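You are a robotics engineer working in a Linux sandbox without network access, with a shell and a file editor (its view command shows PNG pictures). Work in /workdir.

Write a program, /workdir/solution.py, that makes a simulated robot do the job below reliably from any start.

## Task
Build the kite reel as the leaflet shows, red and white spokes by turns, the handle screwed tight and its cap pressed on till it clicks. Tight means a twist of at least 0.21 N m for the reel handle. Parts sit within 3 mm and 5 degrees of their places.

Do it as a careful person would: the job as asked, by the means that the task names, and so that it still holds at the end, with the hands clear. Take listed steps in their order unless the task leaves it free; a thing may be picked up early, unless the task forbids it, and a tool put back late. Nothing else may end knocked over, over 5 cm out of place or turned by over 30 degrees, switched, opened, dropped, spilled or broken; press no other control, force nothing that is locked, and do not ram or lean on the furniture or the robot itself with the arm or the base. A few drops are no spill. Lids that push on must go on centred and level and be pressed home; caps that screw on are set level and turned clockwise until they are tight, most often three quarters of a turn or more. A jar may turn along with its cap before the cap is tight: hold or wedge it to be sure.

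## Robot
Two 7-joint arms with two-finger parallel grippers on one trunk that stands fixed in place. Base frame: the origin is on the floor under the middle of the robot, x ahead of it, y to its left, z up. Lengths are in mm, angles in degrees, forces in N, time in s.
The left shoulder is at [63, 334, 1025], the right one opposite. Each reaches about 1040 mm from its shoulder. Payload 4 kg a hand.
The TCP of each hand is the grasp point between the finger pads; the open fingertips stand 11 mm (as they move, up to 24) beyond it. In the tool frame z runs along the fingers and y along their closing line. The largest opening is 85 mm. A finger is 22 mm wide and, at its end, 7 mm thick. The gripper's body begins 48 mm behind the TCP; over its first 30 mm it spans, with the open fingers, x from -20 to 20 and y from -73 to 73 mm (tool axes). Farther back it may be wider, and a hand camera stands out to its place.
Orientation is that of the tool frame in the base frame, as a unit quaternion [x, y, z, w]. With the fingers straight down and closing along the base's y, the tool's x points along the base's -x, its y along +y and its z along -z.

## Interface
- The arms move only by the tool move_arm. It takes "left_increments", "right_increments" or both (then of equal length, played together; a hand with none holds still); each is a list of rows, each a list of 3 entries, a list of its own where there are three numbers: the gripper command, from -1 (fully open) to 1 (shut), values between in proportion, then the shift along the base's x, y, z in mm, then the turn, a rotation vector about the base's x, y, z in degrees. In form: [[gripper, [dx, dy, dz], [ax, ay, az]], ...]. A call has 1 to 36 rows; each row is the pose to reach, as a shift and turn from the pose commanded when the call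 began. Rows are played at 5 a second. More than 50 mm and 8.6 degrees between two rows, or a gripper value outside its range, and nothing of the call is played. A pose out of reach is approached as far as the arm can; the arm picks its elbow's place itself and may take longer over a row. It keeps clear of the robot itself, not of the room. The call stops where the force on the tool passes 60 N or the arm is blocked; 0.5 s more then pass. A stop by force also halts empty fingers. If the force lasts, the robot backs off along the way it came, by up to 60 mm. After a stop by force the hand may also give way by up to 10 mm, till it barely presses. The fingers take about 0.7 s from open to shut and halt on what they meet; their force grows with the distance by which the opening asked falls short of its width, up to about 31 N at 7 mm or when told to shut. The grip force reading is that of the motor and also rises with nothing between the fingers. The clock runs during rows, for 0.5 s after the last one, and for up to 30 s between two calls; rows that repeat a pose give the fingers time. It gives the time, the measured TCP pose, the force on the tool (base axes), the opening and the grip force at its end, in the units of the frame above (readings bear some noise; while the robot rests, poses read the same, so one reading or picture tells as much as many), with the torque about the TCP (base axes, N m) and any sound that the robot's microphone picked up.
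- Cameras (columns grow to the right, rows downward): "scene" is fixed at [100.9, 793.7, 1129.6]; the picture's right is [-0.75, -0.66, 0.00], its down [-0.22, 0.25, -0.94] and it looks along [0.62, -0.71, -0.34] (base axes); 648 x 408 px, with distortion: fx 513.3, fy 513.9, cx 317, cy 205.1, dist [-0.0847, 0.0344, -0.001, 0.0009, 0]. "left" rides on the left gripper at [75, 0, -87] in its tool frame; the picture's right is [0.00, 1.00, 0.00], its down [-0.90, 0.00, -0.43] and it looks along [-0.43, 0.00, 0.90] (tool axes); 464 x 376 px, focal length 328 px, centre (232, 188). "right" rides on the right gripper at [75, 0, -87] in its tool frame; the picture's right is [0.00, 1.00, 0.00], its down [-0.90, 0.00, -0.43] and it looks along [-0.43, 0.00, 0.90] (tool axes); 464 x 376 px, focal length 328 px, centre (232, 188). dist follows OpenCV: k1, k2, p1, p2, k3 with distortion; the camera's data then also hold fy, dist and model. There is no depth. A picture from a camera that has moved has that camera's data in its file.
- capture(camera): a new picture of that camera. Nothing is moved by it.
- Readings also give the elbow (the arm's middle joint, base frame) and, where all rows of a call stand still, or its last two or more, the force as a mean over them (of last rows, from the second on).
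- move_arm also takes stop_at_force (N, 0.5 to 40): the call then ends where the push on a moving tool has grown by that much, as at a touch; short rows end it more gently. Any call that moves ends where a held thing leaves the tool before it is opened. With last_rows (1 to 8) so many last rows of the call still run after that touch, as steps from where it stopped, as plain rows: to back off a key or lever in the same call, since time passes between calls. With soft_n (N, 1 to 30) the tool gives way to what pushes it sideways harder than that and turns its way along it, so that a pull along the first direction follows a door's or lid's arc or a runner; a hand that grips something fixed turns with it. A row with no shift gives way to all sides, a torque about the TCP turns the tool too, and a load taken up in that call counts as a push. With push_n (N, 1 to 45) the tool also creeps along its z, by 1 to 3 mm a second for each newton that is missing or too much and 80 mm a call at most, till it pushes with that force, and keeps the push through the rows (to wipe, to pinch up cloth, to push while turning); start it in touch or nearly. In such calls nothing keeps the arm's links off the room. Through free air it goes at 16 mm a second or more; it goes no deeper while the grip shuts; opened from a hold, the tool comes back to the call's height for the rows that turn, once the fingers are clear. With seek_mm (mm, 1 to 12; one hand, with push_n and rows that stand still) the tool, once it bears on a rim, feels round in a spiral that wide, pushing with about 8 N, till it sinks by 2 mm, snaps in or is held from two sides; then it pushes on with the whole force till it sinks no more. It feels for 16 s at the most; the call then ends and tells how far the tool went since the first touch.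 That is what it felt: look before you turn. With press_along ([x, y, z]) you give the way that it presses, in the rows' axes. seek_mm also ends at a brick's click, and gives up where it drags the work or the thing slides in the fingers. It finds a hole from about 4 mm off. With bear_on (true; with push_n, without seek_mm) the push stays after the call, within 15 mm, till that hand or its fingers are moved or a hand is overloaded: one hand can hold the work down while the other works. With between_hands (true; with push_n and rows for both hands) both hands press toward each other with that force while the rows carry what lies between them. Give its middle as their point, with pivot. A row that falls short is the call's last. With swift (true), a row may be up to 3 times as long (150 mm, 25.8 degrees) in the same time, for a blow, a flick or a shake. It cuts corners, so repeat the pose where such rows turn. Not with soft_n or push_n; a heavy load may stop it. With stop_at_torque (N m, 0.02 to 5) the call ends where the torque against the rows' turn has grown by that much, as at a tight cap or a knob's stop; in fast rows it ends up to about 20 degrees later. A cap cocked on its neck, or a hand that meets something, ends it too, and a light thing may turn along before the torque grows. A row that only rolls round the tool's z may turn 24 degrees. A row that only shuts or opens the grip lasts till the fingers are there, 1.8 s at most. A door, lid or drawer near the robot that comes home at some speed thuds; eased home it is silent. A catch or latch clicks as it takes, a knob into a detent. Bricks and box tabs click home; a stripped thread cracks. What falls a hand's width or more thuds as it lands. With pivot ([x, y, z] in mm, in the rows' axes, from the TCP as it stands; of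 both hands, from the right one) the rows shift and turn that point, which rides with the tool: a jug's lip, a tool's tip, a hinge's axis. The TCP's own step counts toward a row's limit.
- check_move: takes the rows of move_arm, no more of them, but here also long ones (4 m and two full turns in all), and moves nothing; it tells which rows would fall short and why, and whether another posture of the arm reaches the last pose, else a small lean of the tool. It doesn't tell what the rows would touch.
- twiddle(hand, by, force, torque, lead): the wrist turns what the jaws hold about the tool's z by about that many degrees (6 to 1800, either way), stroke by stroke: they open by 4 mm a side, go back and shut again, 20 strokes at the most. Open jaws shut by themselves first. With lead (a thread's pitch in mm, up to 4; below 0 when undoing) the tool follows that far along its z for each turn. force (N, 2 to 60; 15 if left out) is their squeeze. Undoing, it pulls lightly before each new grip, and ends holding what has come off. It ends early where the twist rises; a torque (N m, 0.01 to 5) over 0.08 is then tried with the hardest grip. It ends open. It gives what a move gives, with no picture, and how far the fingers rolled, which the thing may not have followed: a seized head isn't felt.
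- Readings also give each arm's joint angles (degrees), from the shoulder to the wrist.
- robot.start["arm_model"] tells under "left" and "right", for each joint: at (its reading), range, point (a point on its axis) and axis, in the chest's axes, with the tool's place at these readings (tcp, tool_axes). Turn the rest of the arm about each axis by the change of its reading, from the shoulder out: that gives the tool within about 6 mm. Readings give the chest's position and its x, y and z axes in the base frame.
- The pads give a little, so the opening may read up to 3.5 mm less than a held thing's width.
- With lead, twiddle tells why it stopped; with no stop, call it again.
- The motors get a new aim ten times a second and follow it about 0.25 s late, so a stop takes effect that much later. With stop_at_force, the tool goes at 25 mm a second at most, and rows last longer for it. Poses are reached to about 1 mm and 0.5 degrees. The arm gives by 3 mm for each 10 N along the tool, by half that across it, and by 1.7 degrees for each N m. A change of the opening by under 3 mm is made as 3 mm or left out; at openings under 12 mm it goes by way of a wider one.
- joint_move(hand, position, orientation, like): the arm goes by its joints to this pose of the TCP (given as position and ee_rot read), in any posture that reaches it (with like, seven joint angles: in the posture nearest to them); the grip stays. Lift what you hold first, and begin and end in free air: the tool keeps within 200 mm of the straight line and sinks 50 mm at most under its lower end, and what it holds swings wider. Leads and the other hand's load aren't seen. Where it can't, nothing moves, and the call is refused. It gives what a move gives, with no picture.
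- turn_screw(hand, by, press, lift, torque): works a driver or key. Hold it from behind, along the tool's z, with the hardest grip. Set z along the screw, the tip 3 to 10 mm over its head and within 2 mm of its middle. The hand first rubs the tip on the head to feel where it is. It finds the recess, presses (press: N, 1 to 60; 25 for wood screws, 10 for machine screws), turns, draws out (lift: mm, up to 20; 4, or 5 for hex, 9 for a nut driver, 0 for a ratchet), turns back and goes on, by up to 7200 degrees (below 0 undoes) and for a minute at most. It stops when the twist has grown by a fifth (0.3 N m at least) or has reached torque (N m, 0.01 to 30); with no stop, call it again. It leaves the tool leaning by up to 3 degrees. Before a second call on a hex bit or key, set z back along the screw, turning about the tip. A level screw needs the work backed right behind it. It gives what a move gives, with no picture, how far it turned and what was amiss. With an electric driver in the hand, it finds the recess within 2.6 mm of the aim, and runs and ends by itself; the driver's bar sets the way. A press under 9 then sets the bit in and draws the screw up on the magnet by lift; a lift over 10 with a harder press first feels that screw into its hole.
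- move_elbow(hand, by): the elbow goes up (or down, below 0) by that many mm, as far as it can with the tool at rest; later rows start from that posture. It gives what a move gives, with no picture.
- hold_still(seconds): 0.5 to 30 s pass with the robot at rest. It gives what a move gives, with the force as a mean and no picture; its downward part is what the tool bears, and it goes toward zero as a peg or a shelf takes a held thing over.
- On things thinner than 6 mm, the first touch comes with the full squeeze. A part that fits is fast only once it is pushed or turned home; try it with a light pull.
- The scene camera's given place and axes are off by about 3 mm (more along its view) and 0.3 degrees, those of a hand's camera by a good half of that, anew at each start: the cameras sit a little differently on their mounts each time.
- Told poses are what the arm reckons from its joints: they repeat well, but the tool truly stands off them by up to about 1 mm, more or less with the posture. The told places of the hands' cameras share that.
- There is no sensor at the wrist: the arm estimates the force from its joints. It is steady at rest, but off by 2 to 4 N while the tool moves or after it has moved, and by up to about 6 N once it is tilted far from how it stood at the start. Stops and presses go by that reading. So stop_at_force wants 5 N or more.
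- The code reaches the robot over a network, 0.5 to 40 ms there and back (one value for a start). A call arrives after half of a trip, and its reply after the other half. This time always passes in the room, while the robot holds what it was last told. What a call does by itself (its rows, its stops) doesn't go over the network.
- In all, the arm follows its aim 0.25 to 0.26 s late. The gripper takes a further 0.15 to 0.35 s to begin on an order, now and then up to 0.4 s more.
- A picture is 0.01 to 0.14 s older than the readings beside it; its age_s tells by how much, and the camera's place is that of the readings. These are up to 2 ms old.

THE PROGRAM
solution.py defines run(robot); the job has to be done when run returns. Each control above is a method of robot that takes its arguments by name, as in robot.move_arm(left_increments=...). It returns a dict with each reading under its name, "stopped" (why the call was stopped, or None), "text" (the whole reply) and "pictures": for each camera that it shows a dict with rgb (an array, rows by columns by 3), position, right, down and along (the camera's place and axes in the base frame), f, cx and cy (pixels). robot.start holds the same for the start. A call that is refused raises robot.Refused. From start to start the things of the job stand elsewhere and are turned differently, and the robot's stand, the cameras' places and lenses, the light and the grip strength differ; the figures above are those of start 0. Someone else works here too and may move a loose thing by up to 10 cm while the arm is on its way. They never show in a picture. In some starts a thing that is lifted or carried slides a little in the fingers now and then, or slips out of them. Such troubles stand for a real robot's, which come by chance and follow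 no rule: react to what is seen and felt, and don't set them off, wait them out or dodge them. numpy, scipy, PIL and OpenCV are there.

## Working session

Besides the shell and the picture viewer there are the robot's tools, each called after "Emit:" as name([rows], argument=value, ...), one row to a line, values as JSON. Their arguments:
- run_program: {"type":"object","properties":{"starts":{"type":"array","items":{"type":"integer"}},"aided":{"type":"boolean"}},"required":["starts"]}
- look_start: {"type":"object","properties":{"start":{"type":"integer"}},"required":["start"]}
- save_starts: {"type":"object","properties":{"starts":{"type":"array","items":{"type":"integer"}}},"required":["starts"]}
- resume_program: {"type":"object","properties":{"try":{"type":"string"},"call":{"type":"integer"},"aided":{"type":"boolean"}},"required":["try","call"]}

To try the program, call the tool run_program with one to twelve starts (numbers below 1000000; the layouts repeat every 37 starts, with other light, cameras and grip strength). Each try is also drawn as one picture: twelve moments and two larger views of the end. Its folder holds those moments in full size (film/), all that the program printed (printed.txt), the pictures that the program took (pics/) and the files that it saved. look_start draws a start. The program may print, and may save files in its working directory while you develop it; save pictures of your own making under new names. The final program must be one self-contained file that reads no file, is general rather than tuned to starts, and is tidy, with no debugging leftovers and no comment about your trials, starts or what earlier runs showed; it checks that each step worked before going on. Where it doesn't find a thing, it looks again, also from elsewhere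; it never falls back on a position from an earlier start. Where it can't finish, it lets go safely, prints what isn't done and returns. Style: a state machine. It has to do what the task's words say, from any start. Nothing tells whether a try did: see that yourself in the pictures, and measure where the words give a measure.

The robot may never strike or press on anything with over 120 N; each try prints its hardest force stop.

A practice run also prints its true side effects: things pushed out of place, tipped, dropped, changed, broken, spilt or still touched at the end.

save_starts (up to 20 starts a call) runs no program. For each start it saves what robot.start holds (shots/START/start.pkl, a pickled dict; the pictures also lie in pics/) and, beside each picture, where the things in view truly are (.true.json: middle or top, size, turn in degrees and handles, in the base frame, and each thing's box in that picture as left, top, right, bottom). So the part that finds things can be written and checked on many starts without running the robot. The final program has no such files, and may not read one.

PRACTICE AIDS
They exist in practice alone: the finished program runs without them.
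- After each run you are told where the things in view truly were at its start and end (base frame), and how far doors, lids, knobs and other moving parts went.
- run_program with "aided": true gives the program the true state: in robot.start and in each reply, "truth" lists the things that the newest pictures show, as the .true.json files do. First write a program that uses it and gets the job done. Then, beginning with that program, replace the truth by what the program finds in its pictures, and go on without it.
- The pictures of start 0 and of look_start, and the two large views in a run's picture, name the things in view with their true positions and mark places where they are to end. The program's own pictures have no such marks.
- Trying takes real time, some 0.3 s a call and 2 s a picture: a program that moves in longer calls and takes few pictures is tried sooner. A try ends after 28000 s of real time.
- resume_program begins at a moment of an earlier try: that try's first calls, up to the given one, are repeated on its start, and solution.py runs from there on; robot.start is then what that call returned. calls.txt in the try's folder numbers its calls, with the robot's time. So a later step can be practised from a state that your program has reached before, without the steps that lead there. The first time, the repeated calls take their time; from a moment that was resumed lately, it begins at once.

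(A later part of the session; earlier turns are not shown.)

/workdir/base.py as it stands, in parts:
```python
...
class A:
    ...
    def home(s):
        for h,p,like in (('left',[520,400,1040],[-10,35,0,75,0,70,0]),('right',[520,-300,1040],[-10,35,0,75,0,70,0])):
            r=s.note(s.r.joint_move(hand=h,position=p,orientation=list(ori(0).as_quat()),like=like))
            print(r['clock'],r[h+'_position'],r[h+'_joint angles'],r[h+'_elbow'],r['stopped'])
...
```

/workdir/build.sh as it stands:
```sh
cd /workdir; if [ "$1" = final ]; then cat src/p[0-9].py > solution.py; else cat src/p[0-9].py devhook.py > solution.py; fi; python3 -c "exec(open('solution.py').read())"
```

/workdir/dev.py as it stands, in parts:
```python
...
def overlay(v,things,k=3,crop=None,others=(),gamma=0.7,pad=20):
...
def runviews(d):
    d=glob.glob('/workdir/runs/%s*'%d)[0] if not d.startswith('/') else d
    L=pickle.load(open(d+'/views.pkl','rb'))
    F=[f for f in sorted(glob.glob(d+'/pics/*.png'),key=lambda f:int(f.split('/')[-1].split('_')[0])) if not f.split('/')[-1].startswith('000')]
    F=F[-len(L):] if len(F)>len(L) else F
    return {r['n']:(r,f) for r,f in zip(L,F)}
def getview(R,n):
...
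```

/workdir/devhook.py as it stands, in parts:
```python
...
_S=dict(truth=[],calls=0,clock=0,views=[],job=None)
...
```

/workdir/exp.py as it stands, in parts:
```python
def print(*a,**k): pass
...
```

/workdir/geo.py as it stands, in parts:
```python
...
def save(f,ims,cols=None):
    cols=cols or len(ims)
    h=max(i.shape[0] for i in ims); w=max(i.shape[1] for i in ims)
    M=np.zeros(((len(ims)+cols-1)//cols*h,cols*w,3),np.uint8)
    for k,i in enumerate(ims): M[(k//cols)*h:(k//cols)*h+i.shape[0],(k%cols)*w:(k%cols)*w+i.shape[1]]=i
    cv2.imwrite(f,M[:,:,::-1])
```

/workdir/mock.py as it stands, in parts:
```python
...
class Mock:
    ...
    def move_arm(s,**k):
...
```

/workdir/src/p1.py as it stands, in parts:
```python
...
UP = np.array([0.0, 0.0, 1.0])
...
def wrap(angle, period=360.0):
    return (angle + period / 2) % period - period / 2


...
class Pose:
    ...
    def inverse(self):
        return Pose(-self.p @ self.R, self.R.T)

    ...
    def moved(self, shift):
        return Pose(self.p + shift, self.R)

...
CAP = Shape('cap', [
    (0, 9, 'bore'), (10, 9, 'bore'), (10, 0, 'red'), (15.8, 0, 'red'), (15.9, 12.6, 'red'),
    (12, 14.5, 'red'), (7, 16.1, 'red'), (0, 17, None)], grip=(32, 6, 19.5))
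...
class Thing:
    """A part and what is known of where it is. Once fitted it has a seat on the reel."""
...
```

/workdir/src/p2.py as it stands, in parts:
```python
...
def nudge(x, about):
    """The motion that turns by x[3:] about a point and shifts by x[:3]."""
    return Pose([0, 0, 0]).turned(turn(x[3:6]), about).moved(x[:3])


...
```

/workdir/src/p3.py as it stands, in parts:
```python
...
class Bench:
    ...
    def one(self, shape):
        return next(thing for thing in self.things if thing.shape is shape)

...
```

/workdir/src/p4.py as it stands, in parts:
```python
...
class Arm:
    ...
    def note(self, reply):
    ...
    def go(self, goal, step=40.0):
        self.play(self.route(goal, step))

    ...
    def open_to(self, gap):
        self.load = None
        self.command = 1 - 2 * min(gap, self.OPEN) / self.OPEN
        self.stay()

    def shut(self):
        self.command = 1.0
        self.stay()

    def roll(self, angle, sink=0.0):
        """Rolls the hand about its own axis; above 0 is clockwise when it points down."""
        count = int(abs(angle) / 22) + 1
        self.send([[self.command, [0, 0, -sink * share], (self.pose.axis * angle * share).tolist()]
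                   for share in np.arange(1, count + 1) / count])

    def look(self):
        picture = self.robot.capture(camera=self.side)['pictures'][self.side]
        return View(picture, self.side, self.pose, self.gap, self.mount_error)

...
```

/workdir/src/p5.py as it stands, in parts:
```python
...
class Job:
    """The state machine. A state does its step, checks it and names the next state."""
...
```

```bash
cd /workdir; cat > t1.py <<'E'
from dev import *
R=runviews('027_start65')
v,b=getview(R,496); cap=b.one(CAP)
v0,b0=getview(R,492)
x=np.array([4.4,-0.6,-2.8,0.1,-13.6,-0.1])
hold=v.tool.inverse()*cap.pose
slid=Thing(CAP,v.tool*nudge(x,UP*12)*hold)
ims=[overlay(v0,[b0.one(CAP)],k=4,crop=560),overlay(v,[cap],k=4,crop=560),overlay(v,[slid],k=4,crop=560),cv2.resize(v.raw,(560,454))]
save('v/a.png',ims,2)
E
python3 t1.py; grep -n "" runs/027_start83/printed.txt | sed -n 4,60p | cut -c1-220
```

```text
4:== disc with axle #43 t=88 real=181
5:== hub #43 t=88 real=181
6:   #50 spot hub err[ 0.7 -0.5  0.6] lean 90.0/90
7:   #50 study hub err[ 0.7 -0.5  0.6] lean 90.0/90
8:   #58 pick left hub at [589.9 618.4 763.8] tilt 28 J7 105 gap 29.6 hold [48.3 -0.  40.4] err[ 0.9 -1.5  0.5] lean 90.0/90
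9:      #59 left hand would fall short: row 26, 27, 28 (row 26: joint 7 at its end (1 is at the shoulder); short by 1.0 mm and 72.0 degrees; another posture of the arm reaches the last pose)
10:hub: it found no way there; nothing moved
11:== hub #61 t=116 real=237
12:   #65 measure_hold x [-2.9 -0.5  2.1 -0.  -3.8  0.5] judge 0.60 -> 0.56 hold [48.3 -0.  40.4] err[-1.4 -1.8 -0.7] lean 0.4/4
13:   #65 follow_reel False 0.36 [629.3 115.7 744. ] -30.2 err[-0.7 -0.3 -0.5] lean 0.0/0 spin -0.2
14:hub: the reel is not to be seen
15:   #74 follow_reel True 0.92 [630.  116.7 743.3] -30.3 err[ 0.   0.7 -1.2] lean 0.0/0 spin -0.3
16:== hub #74 t=142 real=305
17:   #80 measure_hold x [-3.5 -0.5  2.4 -0.  -0.2  0.5] judge 0.59 -> 0.55 hold [48.3 -0.  40.4] err[-1.1 -1.7 -1.5] lean 0.1/4
18:   #80 follow_reel False 0.35 [630.  116.7 743.3] -30.3 err[ 0.   0.7 -1.2] lean 0.0/0 spin -0.3
19:hub: the reel is not to be seen
20:   #89 follow_reel True 0.94 [630.3 116.8 743.2] -30.2 err[ 0.3  0.8 -1.3] lean 0.0/0 spin -0.2
21:== hub #89 t=175 real=385
22:   #95 measure_hold x [  0.6   0.4   1.3  -0.  -11.8  -0. ] judge 0.37 -> 0.63 hold [42.1  0.5 50.9] err[0.7 2.5 0.2] lean 12.0/12
23:   #95 follow_reel False 0.37 [630.3 116.8 743.2] -30.2 err[ 0.3  0.8 -1.3] lean 0.0/0 spin -0.2
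24:hub: the reel is not to be seen
25:   #104 follow_reel True 0.91 [630.1 116.6 743.4] -30.3 err[ 0.1  0.6 -1.1] lean 0.0/0 spin -0.3
26:== hub #104 t=208 real=480
27:   #110 measure_hold x [ 0.9 -0.1 -1.4 -0.  -1.4  0.2] judge 0.72 -> 0.72 hold [42.1  0.5 50.9] err[ 1.2  2.9 -0. ] lean 0.2/0
28:   #110 follow_reel True 0.54 [630.6 117.7 743.3] -30.3 err[ 0.6  1.7 -1.2] lean 0.0/0 spin -0.3
29:   #114 insert depth 9.3 F [ 1.  -1.8 -1.6]
30:   #118 follow_reel True 0.87 [629.5 115.2 744. ] -30.1 err[ 0.5 -0.8 -0.5] lean 0.0/0 spin -0.1
31:   #118 seat_miss hub 0.92 1.2
32:== red spoke 1 #118 t=238 real=560
33:   #124 pick left red spoke at [645.4 298.4 821.4] tilt 0 J7 18 gap 17.2 hold [-0.1  0.  77.6] err[ 0.3 -0.4 -1. ] lean 0.1/0
34:   #126 measure_hold x [-0.4  0.2  3.3 -0.2  0.3  0. ] judge 0.25 -> 0.46 hold [-0.3  0.4 81. ] err[-0.2 -0.6 -1.2] lean 0.5/0
35:   #126 follow_reel True 0.86 [629.  115.1 744.3] -30.8 err[ 0.  -0.9 -0.2] lean 0.0/0 spin -0.8
36:   #131 insert depth -1.5 F [-3.5  0.3  7.5]
37:   #134 follow_reel True 0.87 [629.4 115.2 744.2] -30.5 err[ 0.4  0.2 -0.3] lean 0.0/0 spin -0.5
38:   #134 seat_miss red spoke 0.74 -0.0
39:== red spoke 2 #134 t=264 real=628
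40:   #142 pick left red spoke at [646.2 346.5 820.9] tilt 0 J7 -55 gap 17.2 hold [-0.1  0.  77.5] err[ 0.1 -0.7 -1.3] lean 0.2/0
41:   #145 measure_hold x [-0.8  0.4  1.3  0.4  0.4 -0. ] judge 0.38 -> 0.44 hold [-0.1  0.  77.5] err[ 0.1  0.1 -1.6] lean 0.2/0
42:   #145 follow_reel True 0.85 [629.5 114.8 743.8] -29.5 err[ 0.5 -0.2 -0.7] lean 0.0/0 spin 0.5
43:   #153 insert depth -0.7 F [-0.9 -0.8  4.6]
44:   #156 follow_reel True 0.87 [628.5 115.  743.9] -29.9 err[-0.5 -0.  -0.6] lean 0.0/0 spin 0.1
45:   #156 seat_miss red spoke 0.79 -1.1
46:== red spoke 3 #156 t=294 real=708
47:   #164 pick left red spoke at [647.4 490.4 820.5] tilt 0 J7 -41 gap 17.2 hold [-0.   0.  76.9] err[ 0.2 -0.7 -1.1] lean 0.2/0
48:   #167 measure_hold x [-0.   0.2  0.3  0.4  0.1 -0. ] judge 0.43 -> 0.44 hold [-0.   0.  76.9] err[-0.7 -0.  -0.8] lean 0.2/0
49:   #167 follow_reel True 0.85 [628.3 115.1 744.1] -30.0 err[-0.7  0.1 -0.4] lean 0.0/0 spin -0.0
50:   #173 insert depth -0.7 F [-1.1 -0.6  2.6]
51:   #176 follow_reel True 0.89 [628.8 115.4 744.1] -30.1 err[-0.2 -0.6 -0.4] lean 0.0/0 spin -0.1
52:   #176 seat_miss red spoke 0.80 -1.1
53:== white spoke 1 #176 t=324 real=784
54:   #183 pick left white spoke at [645.6 250.1 821.4] tilt 0 J7 -12 gap 17.2 hold [-0.7  0.  77.5] err[ 0.4 -0.8 -0.8] lean 0.1/0
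55:   #185 measure_hold x [-0.1  0.7  0.3  0.5  0.2 -0. ] judge 0.28 -> 0.35 hold [-0.7  0.  77.5] err[-0.6 -0.8 -0.8] lean 0.2/0
56:   #185 follow_reel True 0.67 [628.2 114.6 743.6] -30.4 err[-0.8 -1.4 -0.9] lean 0.0/0 spin -0.4
57:   #192 insert depth 0.1 F [-1.4  1.1  3.7]
58:   #195 follow_reel True 0.86 [628.7 115.2 744.1] -30.1 err[-0.3 -0.8 -0.4] lean 0.0/0 spin -0.1
59:   #195 seat_miss white spoke 0.88 0.2
60:== white spoke 2 #195 t=351 real=835
```

View /workdir/v/a.png

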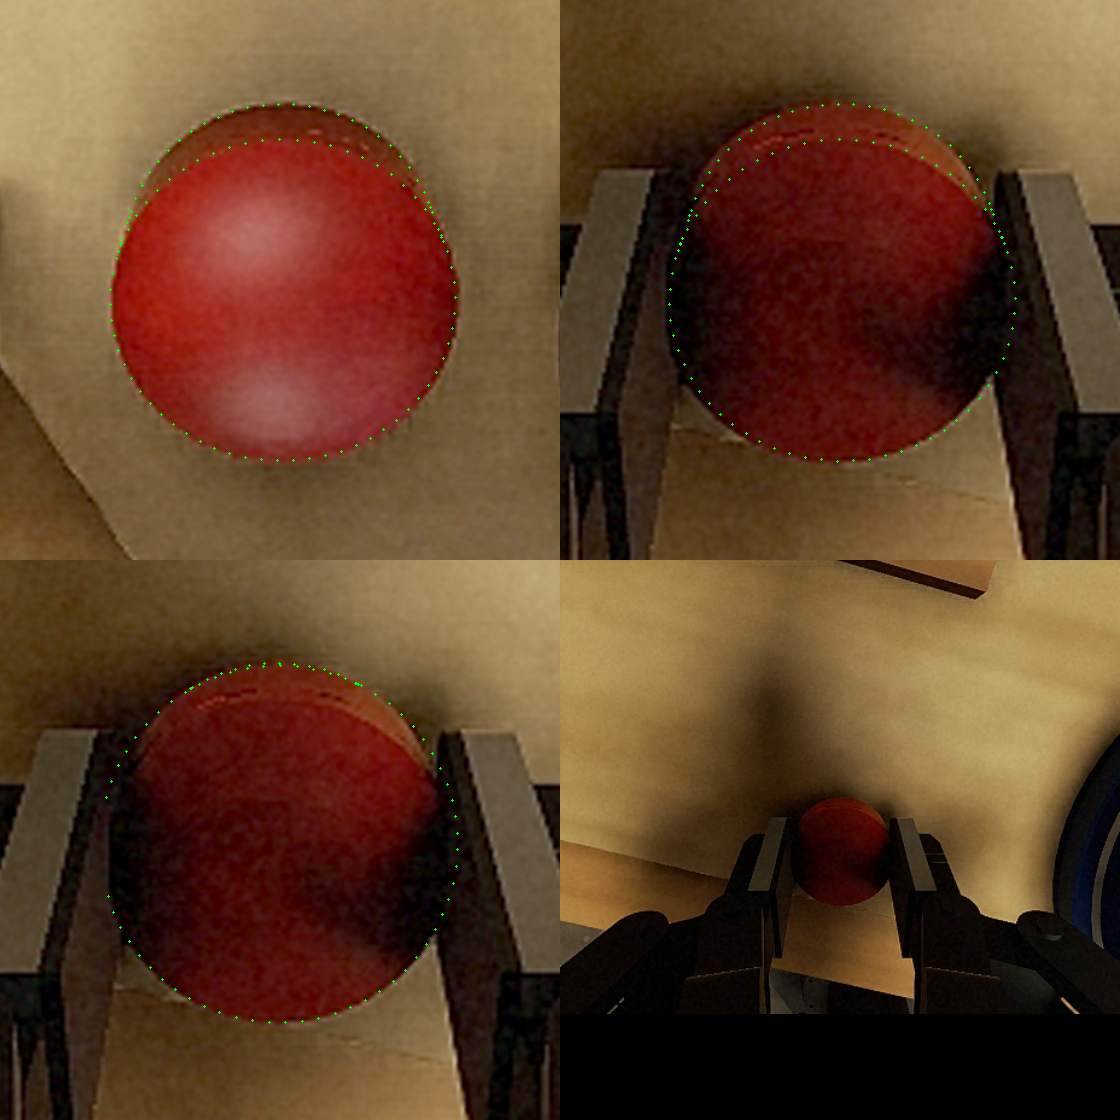

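```bash
cd /workdir; sed -n '/== drilled disc/,$p' runs/027_start83/printed.txt | grep -v "follow_reel True\| roll \|seat_miss handle" | cut -c1-170; echo; sed -n '/== drilled disc/,$p' runs/027_start42/printed.txt | grep -v "follow_reel True\|seat_miss handle" | cut -c1-170 | sed -e ':a;N;$!ba;s/\n   #[0-9]* roll / /g'
```

```text
== drilled disc #236 t=410 real=970
   #243 pick left drilled disc at [568.1 -98.3 781. ] tilt 0 J7 -24 gap 43.6 hold [ 0.3  0.  36.4] err[ 0.3 -0.4  0.3] lean 0.1/0 spin 0.7
   #245 measure_hold x [ 0.2  0.1  0.4  0.  -0.1 -0. ] judge 0.75 -> 0.77 hold [ 0.3  0.  36.4] err[ 0.2 -0.1  0.4] lean 0.1/0 spin 0.6
   #249 insert depth 0.9 F [-1.4  1.7  3.3]
   #252 seat_miss drilled disc 0.94 -0.0
== ball bearing #252 t=437 real=1040
   #265 pick left ball bearing at [530.7 350.7 768.9] tilt 0 J7 -20 gap 30.0 hold [-0.   0.  24.6] err[-0.3 -0.1 -0.2] lean 0.5/0
   #267 measure_hold x [ 1.2  0.5 -1.6 -0.1  1.8  0. ] judge 0.60 -> 0.70 hold [-0.   0.  24.6] err[-1.  -0.3 -0.1] lean 0.2/0
   #274 insert depth 1.8 F [-3.  -0.7  3. ]
   #277 seat_miss ball bearing 0.82 0.8
== brass collar #277 t=474 real=1136
   #283 follow brass collar 0.42 err[ 0.7 -0.3  0.2] lean 0.0/0
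   #284 pick left brass collar at [583.5 421.7 770. ] tilt 0 J7 -21 gap 20.8 hold [ 0.3  0.  25.8] err[ 0.7 -0.3  0.2] lean 0.1/0
   #286 measure_hold x [-0.5  0.5  0.2  0.1  1.3  0. ] judge 0.19 -> 0.23 hold [ 0.3  0.  25.8] err[-0.4  0.1  0.6] lean 0.1/0
   #290 insert depth -0.3 F [-0.1  0.4  2.8]
   #293 seat_miss brass collar 0.54 -0.8
== handle set on #293 t=500 real=1194
   #300 spot handle err[ 0.3  0.9 -0.1] lean 90.0/90
   #300 study handle err[ 0.3  0.9 -0.1] lean 90.0/90
   #307 pick right handle at [ 692.  -237.9  771.7] tilt 0 J7 -26 gap 31.6 hold [-67.    0.   11.8] err[ 0.2  0.1 -0.1] lean 90.0/90
   #310 measure_hold x [-0.8  0.7  0.4  0.  -0.2  0.3] judge 0.29 -> 0.56 hold [-67.8   0.4  11.9] err[ 0.2  0.2 -0.4] lean 90.0/90
   #314 put_down [531.3 -37.8 771.5] [566.1 -96.4 759.9]
   #320 spot handle err[ 0.6  1.2 -0.1] lean 90.0/90
   #320 study handle err[ 0.6  1.2 -0.1] lean 90.0/90
   #328 pick right handle at [542.8 -31.2 771.9] tilt 0 J7 -62 gap 31.2 hold [-67.9   0.   11.8] err[-0.2  0.8 -0.1] lean 90.0/90
   #330 measure_hold x [-0.1  0.4  0.5 -0.  -0.3  0.3] judge 0.46 -> 0.57 hold [-67.9   0.   11.8] err[ 0.4 -0.1 -0. ] lean 90.1/90
   #334 put_down [532.8 -37.6 771.9] [566.1 -96.4 759.9]
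   #340 study handle err[0.1 1.  0.9] lean 90.0/90
   #348 pick right handle at [531.5 -32.2 770. ] tilt 28 J7 115 gap 30.8 hold [59.4  0.  43.5] err[-0.1  0.4  0.8] lean 90.0/90
   #351 measure_hold x [-0.  -0.4  0.2  0.   0.4 -0.3] judge 0.55 -> 0.68 hold [59.4  0.  43.5] err[-0.3 -0.7  0.3] lean 0.1/0
   #355 put_down [546.3 -49.9 817.3] [541.4 -41.5 744. ]
   #362 study handle err[0.2 1.1 0.5] lean 0.0/0
   #372 pick left handle at [540.4 -40.5 823.3] tilt 0 J7 -11 gap 32.0 hold [ 0.2  0.  79.2] err[-0.2 -0.  -0.3] lean 0.2/0
   #374 measure_hold x [-0.5  0.6 -0.   0.4  0.1  0. ] judge 0.24 -> 0.39 hold [ 0.2  0.  79.2] err[ 0.4 -0.2 -0.2] lean 0.2/0
   #381 insert depth -0.3 F [-0.4 -0.7  4.3]
== handle run down #384 t=638 real=1482
   #394 handle_height 5.1 -0.5 free 0.24 [(-91.0, [629.0, 119.0, 813.0]), (45.0, [629.0, 119.0, 922.0])]
   #400 handle_height 4.1 -2.6 free 0.04 [(-93.0, [631.0, 120.0, 813.0]), (135.0, [631.0, 120.0, 921.0])]
   #406 handle_height 2.9 -0.4 free 0.26 [(-94.0, [630.0, 121.0, 813.0]), (-135.0, [630.0, 121.0, 920.0])]
   #412 handle_height 1.8 -4.3 free 0.17 [(-98.0, [632.0, 123.0, 813.0]), (-46.0, [632.0, 123.0, 919.0])]
   #418 handle_height 0.7 -2.0 free 0.14 [(-100.0, [633.0, 124.0, 813.0]), (44.0, [633.0, 124.0, 918.0])]
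   #424 handle_height 0.1 -24.2 free 0.19 [(116.0, [633.0, 125.0, 813.0]), (136.0, [633.0, 125.0, 917.0])]
== handle tight #424 t=722 real=1751
   #432 stay {'push_n': 28.0, 'bear_on': True, 'press_along': [0, 0, -1]} [646.3  43.7 859.1] F [-6.1 -6.2 27.8]
   #432 hold_reel [646.3  43.7 859.1] F [-6.1 -6.2 27.8]
   #439 handle_height -0.1 0.3 free 0.17 [(116.0, [634.0, 125.0, 813.0]), (92.0, [634.0, 125.0, 917.0])]
   #449 handle_height -0.1 -0.2 free 0.30 [(116.0, [635.0, 126.0, 813.0]), (90.0, [635.0, 126.0, 917.0])]
== cap set on #454 t=769 real=1972
   #462 study cap err[0.8 0.8 1.3] lean 13.2/0
   #469 pick right cap at [ 586.1 -311.8  769.8] tilt 0 J7 39 gap 31.6 hold [-0.1 -0.  25.3] err[ 0.9  0.2 -0. ] lean 0.1/1
   #471 measure_hold x [ 0.3 -0.3 -0.1  0.3  0.5 -0. ] judge 0.57 -> 0.56 hold [-0.1 -0.  25.3] err[ 0.4 -0.1  0.1] lean 0.4/1
   #475 put_down [541.5 -41.4 770. ] [541.4 -41.5 744. ]
   #475 study cap err[0.1 0.9 0.5] lean 0.0/0
   #485 pick left cap at [539.9 -42.3 769.6] tilt 0 J7 23 gap 31.2 hold [ 0.7  0.  24.9] err[-0.4 -0.8  0.2] lean 0.3/0
   #487 measure_hold x [-0.3  0.4 -0.3 -0.   0.6  0. ] judge 0.57 -> 0.63 hold [ 0.7  0.  24.9] err[ 0.4 -0.9  1. ] lean 0.3/0
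   #491 insert depth 1.6 F [0.  0.7 6.5]
   #494 seat_miss cap 0.88 1.6
== cap pressed home #494 t=841 real=2111
      #502 ['heard: snap']
   #502 stay {'push_n': 20.0} [636.  126.5 998.7] F [-3.   1.1 20.1]
   #506 seat_miss cap 0.91 0.3
the kite reel is built
end #508 t=863 real=2153

== drilled disc #190 t=301 real=718
   #193 follow drilled disc 0.02 err[-57.3  35.1  -0.2] lean 0.0/0 spin -1.0
   #193 spot drilled disc err[-6.3  3.1 -0.2] lean 0.0/0 spin 0.0
drilled disc: the drilled disc was not where it had been seen
== drilled disc #194 t=310 real=738
   #196 follow drilled disc 0.05 err[-16.3  10.1  -0.2] lean 0.0/0 spin 1.0
   #196 spot drilled disc err[-0.4 -0.4 -0.2] lean 0.0/0 spin 0.0
drilled disc: the drilled disc was not where it had been seen
== drilled disc #197 t=314 real=746
   #203 pick left drilled disc at [ 677.1 -128.6  781.4] tilt 12 J7 -7 gap 43.6 hold [-4.1 -0.  36.7] err[-0.1 -0.1  0.4] lean 0.1/0 spin -0.1
   #205 measure_hold x [-0.1  0.1  0.  -0.1 -0.1  0.5] judge 0.81 -> 0.81 hold [-4.1 -0.  36.7] err[-0.3 -0.4  0.2] lean 0.1/0 spin 0.5
   #212 insert depth 0.6 F [-1.1  1.4  6.2]
   #215 seat_miss drilled disc 0.94 0.0
== ball bearing #215 t=340 real=808
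   #228 pick left ball bearing at [529.  389.3 769.1] tilt 0 J7 -31 gap 30.1 hold [ 0.4  0.  24.7] err[-0.7 -0.8 -0.1] lean 0.2/0
   #230 measure_hold x [ 0.8 -0.1 -1.   0.   1.8 -0. ] judge 0.78 -> 0.78 hold [ 0.4  0.  24.7] err[-0.6  0.1  0.9] lean 0.1/0
   #234 insert depth 1.4 F [-2.   0.3  3. ]
   #237 seat_miss ball bearing 0.93 1.1
== brass collar #237 t=375 real=869
   #242 follow brass collar 0.46 err[-1.1 -0.5  0.2] lean 0.0/0
   #243 pick left brass collar at [605.3 426.4 770. ] tilt 0 J7 -22 gap 21.6 hold [-0.4  0.  25.8] err[-1.1 -0.6  0.2] lean 0.1/0
   #245 measure_hold x [ 0.1 -0.1 -0.3 -0.   3.1  0. ] judge 0.27 -> 0.29 hold [-0.4  0.  25.8] err[-0.7 -0.2  0.5] lean 0.1/0
   #253 insert depth 0.7 F [-2.3  0.1  4.9]
   #256 seat_miss brass collar 0.55 0.0
== handle set on #256 t=404 real=941
   #264 spot handle err[-0.3 -0.1 -0.1] lean 90.0/90
   #264 study handle err[-0.3 -0.1 -0.1] lean 90.0/90
   #271 pick right handle at [ 765.4 -245.   771.8] tilt 0 J7 -7 gap 31.7 hold [-66.4  -0.   12.1] err[-0.5 -0.2 -0.1] lean 90.0/90
   #274 measure_hold x [ 0.  -0.3  0.  -0.  -0.2  0.4] judge 0.54 -> 0.61 hold [-66.4  -0.   12.1] err[ 0.1 -0.6  0.2] lean 90.1/90
   #278 put_down [551.1 -43.4 772. ] [ 584.2 -101.   759.9]
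   #284 study handle err[-0.2 -0.1 -0.1] lean 90.0/90
   #292 pick right handle at [551.8 -36.5 770.6] tilt 28 J7 76 gap 30.8 hold [58.7  0.  43.1] err[-0.2 -0.2  1. ] lean 90.0/90
   #295 measure_hold x [ 0.   0.3  0.2  0.   0.3 -0.3] judge 0.61 -> 0.64 hold [58.7  0.  43.1] err[ 0.  -0.2 -0. ] lean 0.1/0
   #299 put_down [564.2 -30.8 816.1] [558.9 -22.2 744. ]
   #306 study handle err[-0.1 -1.2  0.5] lean 0.0/0
   #316 pick left handle at [557.9 -21.4 822.7] tilt 0 J7 -32 gap 31.1 hold [-0.1  0.  78.5] err[-1.  -0.2 -0.3] lean 0.4/0
   #318 measure_hold x [-0.5  0.3  0.2 -0.4  0.1 -0. ] judge 0.39 -> 0.44 hold [-0.1  0.  78.5] err[-0.7 -0.3  0.5] lean 0.2/0
   #325 insert depth -0.4 F [-1.9  1.4  3. ]
== handle run down #328 t=518 real=1189 -0.01
   #338 handle_height 5.1 -0.3 free 0.03 [(-88.0, [643.0, 112.0, 813.0]), (-10.0, [643.0, 112.0, 922.0])] 0.05
   #344 handle_height 4.0 -0.8 free 0.07 [(-89.0, [644.0, 113.0, 813.0]), (79.0, [644.0, 113.0, 921.0])] -0.18
   #351 handle_height 2.9 -0.6 free -0.15 [(-90.0, [645.0, 113.0, 813.0]), (169.0, [645.0, 113.0, 920.0])] 0.10
   #360 handle_height 1.7 -1.0 free 0.07 [(-91.0, [647.0, 113.0, 813.0]), (-101.0, [647.0, 113.0, 919.0])] 0.06
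   #366 handle_height 0.7 -0.9 free 0.06 [(-92.0, [648.0, 114.0, 813.0]), (-11.0, [648.0, 114.0, 918.0])] -0.02
   #373 handle_height 0.0 5.3 free -0.04 [(153.0, [648.0, 113.0, 813.0]), (108.0, [648.0, 113.0, 917.0])]
== handle tight #373 t=609 real=1480
   #382 stay {'push_n': 28.0, 'bear_on': True, 'press_along': [0, 0, -1]} [658.4  31.6 859.2] F [-10.1  -8.6  27.6]
   #382 hold_reel [658.4  31.6 859.2] F [-10.1  -8.6  27.6] 0.27 0.28 0.07 0.09
   #389 handle_height -0.3 0.6 free 0.00 [(154.0, [648.0, 114.0, 813.0]), (90.0, [648.0, 114.0, 917.0])] 0.13 0.05 0.21 0.15
   #398 handle_height -0.3 0.0 free -0.04 [(154.0, [649.0, 115.0, 813.0]), (89.0, [649.0, 115.0, 917.0])] 0.35 0.17 0.20 0.20
   #406 handle_height -0.3 0.0 free -0.06 [(154.0, [649.0, 115.0, 813.0]), (88.0, [649.0, 115.0, 917.0])] 0.30 0.12 0.23 0.21
   #415 handle_height -0.3 -0.1 free 0.09 [(154.0, [650.0, 116.0, 813.0]), (87.0, [650.0, 115.0, 917.0])]
== cap set on #420 t=674 real=1859
   #428 study cap err[ 0.  -0.6 -0.5] lean 22.4/22
   #436 pick right cap at [ 620.6 -335.2  764.7] tilt 22 J7 37 gap 32.0 hold [-0.3  0.  25.5] err[ 0.3 -0.5  0.1] lean 22.1/22
   #438 measure_hold x [ 0.6  0.1  0.2 -0.1 -4.4 -0. ] judge 0.65 -> 0.63 hold [-0.3  0.  25.5] err[ 0.5 -0.7  0.5] lean 0.0/2
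   #442 put_down [559.  -22.  769.6] [558.9 -22.2 744. ]
   #442 study cap err[ 1.6 -0.3  0.5] lean 0.0/0
   #452 pick left cap at [557.3 -21.2 769. ] tilt 0 J7 9 gap 32.0 hold [ 0.3 -0.  24.3] err[-0.4  0.7  1.2] lean 0.1/0
   #454 measure_hold x [ 0.3 -0.1 -0.  -0.   0.8  0. ] judge 0.64 -> 0.66 hold [ 0.3 -0.  24.3] err[-0.7  0.6  0.9] lean 0.2/0
   #457 insert depth 1.7 F [0.6 0.5 5.4]
   #460 seat_miss cap 0.92 1.0
== cap pressed home #460 t=750 real=2021
      #465 ['heard: snap']
   #465 stay {'push_n': 20.0} [649.7 116.6 998.6] F [-2.6  0.9 20.3]
   #469 seat_miss cap 0.90 0.1
the kite reel is built
end #471 t=770 real=2066
```

```bash
cd /workdir; sed -n '360,372p' runs/027_start65/calls.txt | cut -c1-250; cat > solution.py <<'E'
def run(robot):
    r=robot.move_arm(left_increments=[[1,[0,0,0],[0,0,0]]]*8,right_increments=[[1,[0,0,0],[0,0,0]]]*8)
    print(r['left_gripper_force'],r['right_gripper_force'],r['left_finger_gap'])
E
```

```text
360 614.1 s move_arm
361 616.2 s move_arm
362 619.0 s move_arm
363 620.7 s move_arm
364 622.2 s move_arm
365 622.9 s move_arm
366 623.6 s move_arm
367 624.4 s move_arm
368 625.1 s move_arm
369 626.4 s move_arm
370 626.4 s capture
371 629.0 s move_arm
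372 629.9 s move_arm
```

Emit:
run_program(starts=[42,65,83,55,37,39,43,46])

```text
start 42: the program ran to its end; ended at 3 s after 1 calls; force stops 0; side effects: none; picture: runs/028_start42/film.png
truly, at the start (base frame, mm): reel disc with axle middle [645.0, 113.0, 813.0], turned -89.0 degrees; reel hub middle [726.0, 386.0, 776.0], turned 53.0 degrees; drilled reel disc middle [613.0, -88.0, 757.0], turned -173.0 degrees; ball bearing middle [530.0, 389.0, 748.0], turned 76.0 degrees; brass collar middle [606.0, 427.0, 750.0], turned 148.0 degrees; red spoke middle [654.0, 488.0, 787.0], turned -89.0 degrees; white spoke middle [654.0, 440.0, 787.0], turned -89.0 degrees; red spoke middle [657.0, 296.0, 787.0], turned -89.0 degrees; white spoke middle [655.0, 392.0, 787.0], turned -89.0 degrees; red spoke middle [656.0, 344.0, 787.0], turned -89.0 degrees; white spoke middle [657.0, 249.0, 787.0], turned -89.0 degrees; reel handle middle [750.0, -261.0, 760.0], turned -179.0 degrees; handle cap middle [620.0, -328.0, 749.0], turned -145.0 degrees; reel parts board middle [695.0, 114.0, 745.0], turned -89.0 degrees
truly, at the end (base frame, mm): reel disc with axle middle [645.0, 113.0, 813.0], turned -89.0 degrees; reel hub middle [726.0, 386.0, 776.0], turned 53.0 degrees; drilled reel disc middle [613.0, -88.0, 757.0], turned -173.0 degrees; ball bearing middle [530.0, 389.0, 748.0], turned 76.0 degrees; brass collar middle [606.0, 427.0, 750.0], turned 148.0 degrees; red spoke middle [654.0, 488.0, 787.0], turned -89.0 degrees; white spoke middle [654.0, 440.0, 787.0], turned -89.0 degrees; red spoke middle [657.0, 296.0, 787.0], turned -89.0 degrees; white spoke middle [655.0, 392.0, 787.0], turned -89.0 degrees; red spoke middle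 [656.0, 344.0, 787.0], turned -89.0 degrees; white spoke middle [657.0, 249.0, 787.0], turned -89.0 degrees; reel handle middle [750.0, -261.0, 760.0], turned -179.0 degrees; handle cap middle [620.0, -328.0, 749.0], turned -145.0 degrees; reel parts board middle [695.0, 114.0, 745.0], turned -89.0 degrees
11.3 17.1 0.0

start 65: the program ran to its end; ended at 3 s after 1 calls; force stops 0; side effects: none; picture: runs/028_start65/film.png
truly, at the start (base frame, mm): reel disc with axle middle [673.0, 83.0, 813.0], turned 180.0 degrees; reel hub middle [541.0, 148.0, 776.0], turned -61.0 degrees; drilled reel disc middle [680.0, -136.0, 757.0], turned -63.0 degrees; ball bearing middle [599.0, 295.0, 748.0], turned -19.0 degrees; brass collar middle [580.0, 374.0, 750.0], turned -90.0 degrees; red spoke middle [665.0, 433.0, 787.0], turned -90.0 degrees; white spoke middle [665.0, 385.0, 787.0], turned -90.0 degrees; red spoke middle [664.0, 241.0, 787.0], turned -90.0 degrees; white spoke middle [665.0, 337.0, 787.0], turned -90.0 degrees; red spoke middle [665.0, 289.0, 787.0], turned -90.0 degrees; white spoke middle [664.0, 193.0, 787.0], turned -90.0 degrees; reel handle middle [715.0, -364.0, 760.0], turned 118.0 degrees; handle cap middle [559.0, -316.0, 752.0], turned 41.0 degrees; reel parts board middle [699.0, 58.0, 745.0], turned -90.0 degrees
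truly, at the end (base frame, mm): reel disc with axle middle [673.0, 83.0, 813.0], turned 180.0 degrees; reel hub middle [541.0, 148.0, 776.0], turned -61.0 degrees; drilled reel disc middle [680.0, -136.0, 757.0], turned -63.0 degrees; ball bearing middle [599.0, 295.0, 748.0], turned -19.0 degrees; brass collar middle [580.0, 374.0, 750.0], turned -90.0 degrees; red spoke middle [665.0, 433.0, 787.0], turned -90.0 degrees; white spoke middle [665.0, 385.0, 787.0], turned -90.0 degrees; red spoke middle [664.0, 241.0, 787.0], turned -90.0 degrees; white spoke middle [665.0, 337.0, 787.0], turned -90.0 degrees; red spoke middle [665.0, 289.0, 787.0], turned -90.0 degrees; white spoke middle [664.0, 193.0, 787.0], turned -90.0 degrees; reel handle middle [715.0, -364.0, 760.0], turned 118.0 degrees; handle cap middle [559.0, -316.0, 752.0], turned 41.0 degrees; reel parts board middle [699.0, 58.0, 745.0], turned -90.0 degrees
20.6 19.4 0.0

start 83: the program ran to its end; ended at 3 s after 1 calls; force stops 0; side effects: none; picture: runs/028_start83/film.png
truly, at the start (base frame, mm): reel disc with axle middle [630.0, 116.0, 813.0], turned -90.0 degrees; reel hub middle [590.0, 591.0, 750.0], turned 91.0 degrees; drilled reel disc middle [568.0, -98.0, 757.0], turned 87.0 degrees; ball bearing middle [531.0, 351.0, 748.0], turned -41.0 degrees; brass collar middle [583.0, 422.0, 750.0], turned -25.0 degrees; red spoke middle [647.0, 491.0, 787.0], turned -90.0 degrees; white spoke middle [647.0, 443.0, 787.0], turned -90.0 degrees; red spoke middle [646.0, 299.0, 787.0], turned -90.0 degrees; white spoke middle [646.0, 395.0, 787.0], turned -90.0 degrees; red spoke middle [646.0, 347.0, 787.0], turned -90.0 degrees; white spoke middle [645.0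, 251.0, 787.0], turned -90.0 degrees; reel handle middle [691.0, -263.0, 760.0], turned -155.0 degrees; handle cap middle [585.0, -313.0, 752.0], turned 81.0 degrees; reel parts board middle [680.0, 116.0, 745.0], turned -90.0 degrees
truly, at the end (base frame, mm): reel disc with axle middle [630.0, 116.0, 813.0], turned -90.0 degrees; reel hub middle [590.0, 591.0, 750.0], turned 91.0 degrees; drilled reel disc middle [568.0, -98.0, 757.0], turned 87.0 degrees; ball bearing middle [531.0, 351.0, 748.0], turned -41.0 degrees; brass collar middle [583.0, 422.0, 750.0], turned -25.0 degrees; red spoke middle [647.0, 491.0, 787.0], turned -90.0 degrees; white spoke middle [647.0, 443.0, 787.0], turned -90.0 degrees; red spoke middle [646.0, 299.0, 787.0], turned -90.0 degrees; white spoke middle [646.0, 395.0, 787.0], turned -90.0 degrees; red spoke middle [646.0, 347.0, 787.0], turned -90.0 degrees; white spoke middle [645.0, 251.0, 787.0], turned -90.0 degrees; reel handle middle [691.0, -263.0, 760.0], turned -155.0 degrees; handle cap middle [585.0, -313.0, 752.0], turned 81.0 degrees; reel parts board middle [680.0, 116.0, 745.0], turned -90.0 degrees
26.5 26.7 0.0

start 55: the program ran to its end; ended at 3 s after 1 calls; force stops 0; side effects: none; picture: runs/028_start55/film.png
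truly, at the start (base frame, mm): reel disc with axle middle [638.0, 70.0, 813.0], turned -90.0 degrees; reel hub middle [579.0, 260.0, 776.0], turned -49.0 degrees; drilled reel disc middle [684.0, -124.0, 757.0], turned -87.0 degrees; ball bearing middle [550.0, 346.0, 748.0], turned -62.0 degrees; brass collar middle [617.0, 335.0, 750.0], turned -157.0 degrees; red spoke middle [653.0, 445.0, 787.0], turned -90.0 degrees; white spoke middle [653.0, 397.0, 787.0], turned -90.0 degrees; red spoke middle [653.0, 253.0, 787.0], turned -90.0 degrees; white spoke middle [653.0, 349.0, 787.0], turned -90.0 degrees; red spoke middle [653.0, 301.0, 787.0], turned -90.0 degrees; white spoke middle [653.0, 205.0, 787.0], turned -90.0 degrees; reel handle middle [582.0, -372.0, 758.0], turned -90.0 degrees; handle cap middle [532.0, -260.0, 752.0], turned 82.0 degrees; reel parts board middle [688.0, 70.0, 745.0], turned -90.0 degrees
truly, at the end (base frame, mm): reel disc with axle middle [638.0, 70.0, 813.0], turned -90.0 degrees; reel hub middle [579.0, 260.0, 776.0], turned -49.0 degrees; drilled reel disc middle [684.0, -124.0, 757.0], turned -87.0 degrees; ball bearing middle [550.0, 346.0, 748.0], turned -62.0 degrees; brass collar middle [617.0, 335.0, 750.0], turned -157.0 degrees; red spoke middle [653.0, 445.0, 787.0], turned -90.0 degrees; white spoke middle [653.0, 397.0, 787.0], turned -90.0 degrees; red spoke middle [653.0, 253.0, 787.0], turned -90.0 degrees; white spoke middle [653.0, 349.0, 787.0], turned -90.0 degrees; red spoke middle [653.0, 301.0, 787.0], turned -90.0 degrees; white spoke middle [653.0, 205.0, 787.0], turned -90.0 degrees; reel handle middle [582.0, -372.0, 758.0], turned -90.0 degrees; handle cap middle [532.0, -260.0, 752.0], turned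 82.0 degrees; reel parts board middle [688.0, 70.0, 745.0], turned -90.0 degrees
26.9 25.7 0.0

start 37: the program ran to its end; ended at 3 s after 1 calls; force stops 0; side effects: none; picture: runs/028_start37/film.png
truly, at the start (base frame, mm): reel disc with axle middle [633.0, 148.0, 813.0], turned 1.0 degrees; reel hub middle [524.0, 453.0, 776.0], turned 42.0 degrees; drilled reel disc middle [623.0, -40.0, 757.0], turned -88.0 degrees; ball bearing middle [532.0, 353.0, 748.0], turned 68.0 degrees; brass collar middle [568.0, 435.0, 750.0], turned -90.0 degrees; red spoke middle [653.0, 495.0, 787.0], turned -90.0 degrees; white spoke middle [653.0, 447.0, 787.0], turned -90.0 degrees; red spoke middle [653.0, 303.0, 787.0], turned -90.0 degrees; white spoke middle [653.0, 399.0, 787.0], turned -90.0 degrees; red spoke middle [653.0, 351.0, 787.0], turned -90.0 degrees; white spoke middle [653.0, 255.0, 787.0], turned -90.0 degrees; reel handle middle [581.0, -284.0, 760.0], turned 90.0 degrees; handle cap middle [548.0, -234.0, 752.0], turned -179.0 degrees; reel parts board middle [688.0, 120.0, 745.0], turned -90.0 degrees
truly, at the end (base frame, mm): reel disc with axle middle [633.0, 148.0, 813.0], turned 1.0 degrees; reel hub middle [524.0, 453.0, 776.0], turned 42.0 degrees; drilled reel disc middle [623.0, -40.0, 757.0], turned -88.0 degrees; ball bearing middle [532.0, 353.0, 748.0], turned 68.0 degrees; brass collar middle [568.0, 435.0, 750.0], turned -90.0 degrees; red spoke middle [653.0, 495.0, 787.0], turned -90.0 degrees; white spoke middle [653.0, 447.0, 787.0], turned -90.0 degrees; red spoke middle [653.0, 303.0, 787.0], turned -90.0 degrees; white spoke middle [653.0, 399.0, 787.0], turned -90.0 degrees; red spoke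 middle [653.0, 351.0, 787.0], turned -90.0 degrees; white spoke middle [653.0, 255.0, 787.0], turned -90.0 degrees; reel handle middle [581.0, -284.0, 760.0], turned 90.0 degrees; handle cap middle [548.0, -234.0, 752.0], turned -179.0 degrees; reel parts board middle [688.0, 120.0, 745.0], turned -90.0 degrees
17.1 16.2 0.0

start 39: the program ran to its end; ended at 3 s after 1 calls; force stops 0; side effects: none; picture: runs/028_start39/film.png
truly, at the start (base frame, mm): reel disc with axle middle [638.0, 119.0, 813.0], turned -88.0 degrees; reel hub middle [524.0, 256.0, 776.0], turned 62.0 degrees; drilled reel disc middle [639.0, -86.0, 757.0], turned -71.0 degrees; ball bearing middle [547.0, 388.0, 748.0], turned 101.0 degrees; brass collar middle [560.0, 432.0, 750.0], turned -88.0 degrees; red spoke middle [644.0, 494.0, 787.0], turned -88.0 degrees; white spoke middle [645.0, 446.0, 787.0], turned -88.0 degrees; red spoke middle [649.0, 303.0, 787.0], turned -88.0 degrees; white spoke middle [646.0, 398.0, 787.0], turned -88.0 degrees; red spoke middle [647.0, 350.0, 787.0], turned -88.0 degrees; white spoke middle [650.0, 255.0, 787.0], turned -88.0 degrees; reel handle middle [669.0, -317.0, 759.0], turned -86.0 degrees; handle cap middle [560.0, -271.0, 752.0], turned -158.0 degrees
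truly, at the end (base frame, mm): reel disc with axle middle [638.0, 119.0, 813.0], turned -88.0 degrees; reel hub middle [524.0, 256.0, 776.0], turned 62.0 degrees; drilled reel disc middle [639.0, -86.0, 757.0], turned -71.0 degrees; ball bearing middle [547.0, 388.0, 748.0], turned 101.0 degrees; brass collar middle [560.0, 432.0, 750.0], turned -88.0 degrees; red spoke middle [644.0, 494.0, 787.0], turned -88.0 degrees; white spoke middle [645.0, 446.0, 787.0], turned -88.0 degrees; red spoke middle [649.0, 303.0, 787.0], turned -88.0 degrees; white spoke middle [646.0, 398.0, 787.0], turned -88.0 degrees; red spoke middle [647.0, 350.0, 787.0], turned -88.0 degrees; white spoke middle [650.0, 255.0, 787.0], turned -88.0 degrees; reel handle middle [669.0, -317.0, 759.0], turned -86.0 degrees; handle cap middle [560.0, -271.0, 752.0], turned -158.0 degrees
12.3 18.3 0.0

start 43: the program ran to its end; ended at 3 s after 1 calls; force stops 0; side effects: none; picture: runs/028_start43/film.png
truly, at the start (base frame, mm): reel disc with axle middle [696.0, 121.0, 813.0], turned -91.0 degrees; reel hub middle [550.0, 214.0, 776.0], turned 20.0 degrees; drilled reel disc middle [590.0, -98.0, 757.0], turned 1.0 degrees; ball bearing middle [612.0, 385.0, 748.0], turned 81.0 degrees; brass collar middle [617.0, 433.0, 750.0], turned -171.0 degrees; red spoke middle [658.0, 495.0, 787.0], turned -91.0 degrees; white spoke middle [657.0, 447.0, 787.0], turned -91.0 degrees; red spoke middle [654.0, 303.0, 787.0], turned -91.0 degrees; white spoke middle [656.0, 399.0, 787.0], turned -91.0 degrees; red spoke middle [655.0, 351.0, 787.0], turned -91.0 degrees; white spoke middle [653.0, 255.0, 787.0], turned -91.0 degrees; reel handle middle [643.0, -264.0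, 760.0], turned -17.0 degrees; handle cap middle [526.0, -305.0, 752.0], turned -158.0 degrees; reel parts board middle [685.0, 119.0, 745.0], turned -91.0 degrees
truly, at the end (base frame, mm): reel disc with axle middle [696.0, 121.0, 813.0], turned -91.0 degrees; reel hub middle [550.0, 214.0, 776.0], turned 20.0 degrees; drilled reel disc middle [590.0, -98.0, 757.0], turned 1.0 degrees; ball bearing middle [612.0, 385.0, 748.0], turned 81.0 degrees; brass collar middle [617.0, 433.0, 750.0], turned -171.0 degrees; red spoke middle [658.0, 495.0, 787.0], turned -91.0 degrees; white spoke middle [657.0, 447.0, 787.0], turned -91.0 degrees; red spoke middle [654.0, 303.0, 787.0], turned -91.0 degrees; white spoke middle [656.0, 399.0, 787.0], turned -91.0 degrees; red spoke middle [655.0, 351.0, 787.0], turned -91.0 degrees; white spoke middle [653.0, 255.0, 787.0], turned -91.0 degrees; reel handle middle [643.0, -264.0, 760.0], turned -17.0 degrees; handle cap middle [526.0, -305.0, 752.0], turned -158.0 degrees; reel parts board middle [685.0, 119.0, 745.0], turned -91.0 degrees
25.3 28.1 0.0

start 46: the program ran to its end; ended at 3 s after 1 calls; force stops 0; side effects: none; picture: runs/028_start46/film.png
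truly, at the start (base frame, mm): reel disc with axle middle [630.0, 116.0, 813.0], turned -90.0 degrees; reel hub middle [590.0, 591.0, 750.0], turned 91.0 degrees; drilled reel disc middle [568.0, -98.0, 757.0], turned 87.0 degrees; ball bearing middle [531.0, 351.0, 748.0], turned -41.0 degrees; brass collar middle [583.0, 422.0, 750.0], turned -25.0 degrees; red spoke middle [647.0, 491.0, 787.0], turned -90.0 degrees; white spoke middle [647.0, 443.0, 787.0], turned -90.0 degrees; red spoke middle [646.0, 299.0, 787.0], turned -90.0 degrees; white spoke middle [646.0, 395.0, 787.0], turned -90.0 degrees; red spoke middle [646.0, 347.0, 787.0], turned -90.0 degrees; white spoke middle [645.0, 251.0, 787.0], turned -90.0 degrees; reel handle middle [691.0, -263.0, 760.0], turned -155.0 degrees; handle cap middle [585.0, -313.0, 752.0], turned 81.0 degrees; reel parts board middle [680.0, 116.0, 745.0], turned -90.0 degrees
truly, at the end (base frame, mm): reel disc with axle middle [630.0, 116.0, 813.0], turned -90.0 degrees; reel hub middle [590.0, 591.0, 750.0], turned 91.0 degrees; drilled reel disc middle [568.0, -98.0, 757.0], turned 87.0 degrees; ball bearing middle [531.0, 351.0, 748.0], turned -41.0 degrees; brass collar middle [583.0, 422.0, 750.0], turned -25.0 degrees; red spoke middle [647.0, 491.0, 787.0], turned -90.0 degrees; white spoke middle [647.0, 443.0, 787.0], turned -90.0 degrees; red spoke middle [646.0, 299.0, 787.0], turned -90.0 degrees; white spoke middle [646.0, 395.0, 787.0], turned -90.0 degrees; red spoke middle [646.0, 347.0, 787.0], turned -90.0 degrees; white spoke middle [645.0, 251.0, 787.0], turned -90.0 degrees; reel handle middle [691.0, -263.0, 760.0], turned -155.0 degrees; handle cap middle [585.0, -313.0, 752.0], turned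 81.0 degrees; reel parts board middle [680.0, 116.0, 745.0], turned -90.0 degrees
24.9 26.1 0.0
```

```bash
cd /workdir; cat > exp1.py <<'E'

def _yaw():
    T={x['name']:x for x in _S['truth']}
    return 'rel yaw %s reel %s z %s'%(wrap(T['reel handle']['yaw']-T['reel disc with axle']['yaw']),T['reel disc with axle']['yaw'],T['reel handle']['centre'])
def _exp(s):
    arm=s.left; s.right.command=1.0; R=s.robot
    first=arm.joints[6]; home=arm.pose
    def gf(): return float(re.search(r'left_gripper_force: *([-\d.]+)',_S['text']).group(1))
    def stroke(n=6,a=8.0):
        T=[]
        for _ in range(n):
            arm.roll(a); T.append(round(float(arm.torque[2]),2))
        return T
    print(_S.get('text','')); 
    print('dry',stroke()); arm.go(home)
    for dz in (0,0,12,20,-12):
        arm.go(home.moved(UP*dz),10); arm.shut()
        print('dz',dz,'gap',arm.gap,stroke(),'grip',gf(),'F',arm.force)
        arm.open_to(44); arm.look(); print('   ',_yaw())
        arm.go(home.moved(UP*dz))
    arm.go(home,10)
    r=R.twiddle(hand='left',by=90,force=60,torque=0.45,lead=1.5); arm.note(r); print(r['text'])
    arm.look(); print('   ',_yaw())
    raise KeyError
Job.tighten_handle=_exp
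E
sh build.sh; cat exp1.py >> solution.py; echo runs/027_start42/state_373.pkl | sed 's#^#/workdir/#' > resume.txt; ls runs/027_start42/*.pkl | tr '\n' ' '
```

```text
runs/027_start42/state_0.pkl runs/027_start42/state_106.pkl runs/027_start42/state_127.pkl runs/027_start42/state_147.pkl runs/027_start42/state_169.pkl runs/027_start42/state_190.pkl runs/027_start42/state_194.pkl runs/027_start42/state_197.pkl runs/027_start42/state_215.pkl runs/027_start42/state_237.pkl runs/027_start42/state_256.pkl runs/027_start42/state_328.pkl runs/027_start42/state_373.pkl runs/027_start42/state_420.pkl runs/027_start42/state_43.pkl runs/027_start42/state_460.pkl runs/027_start42/state_64.pkl runs/027_start42/state_84.pkl runs/027_start42/views.pkl 
```

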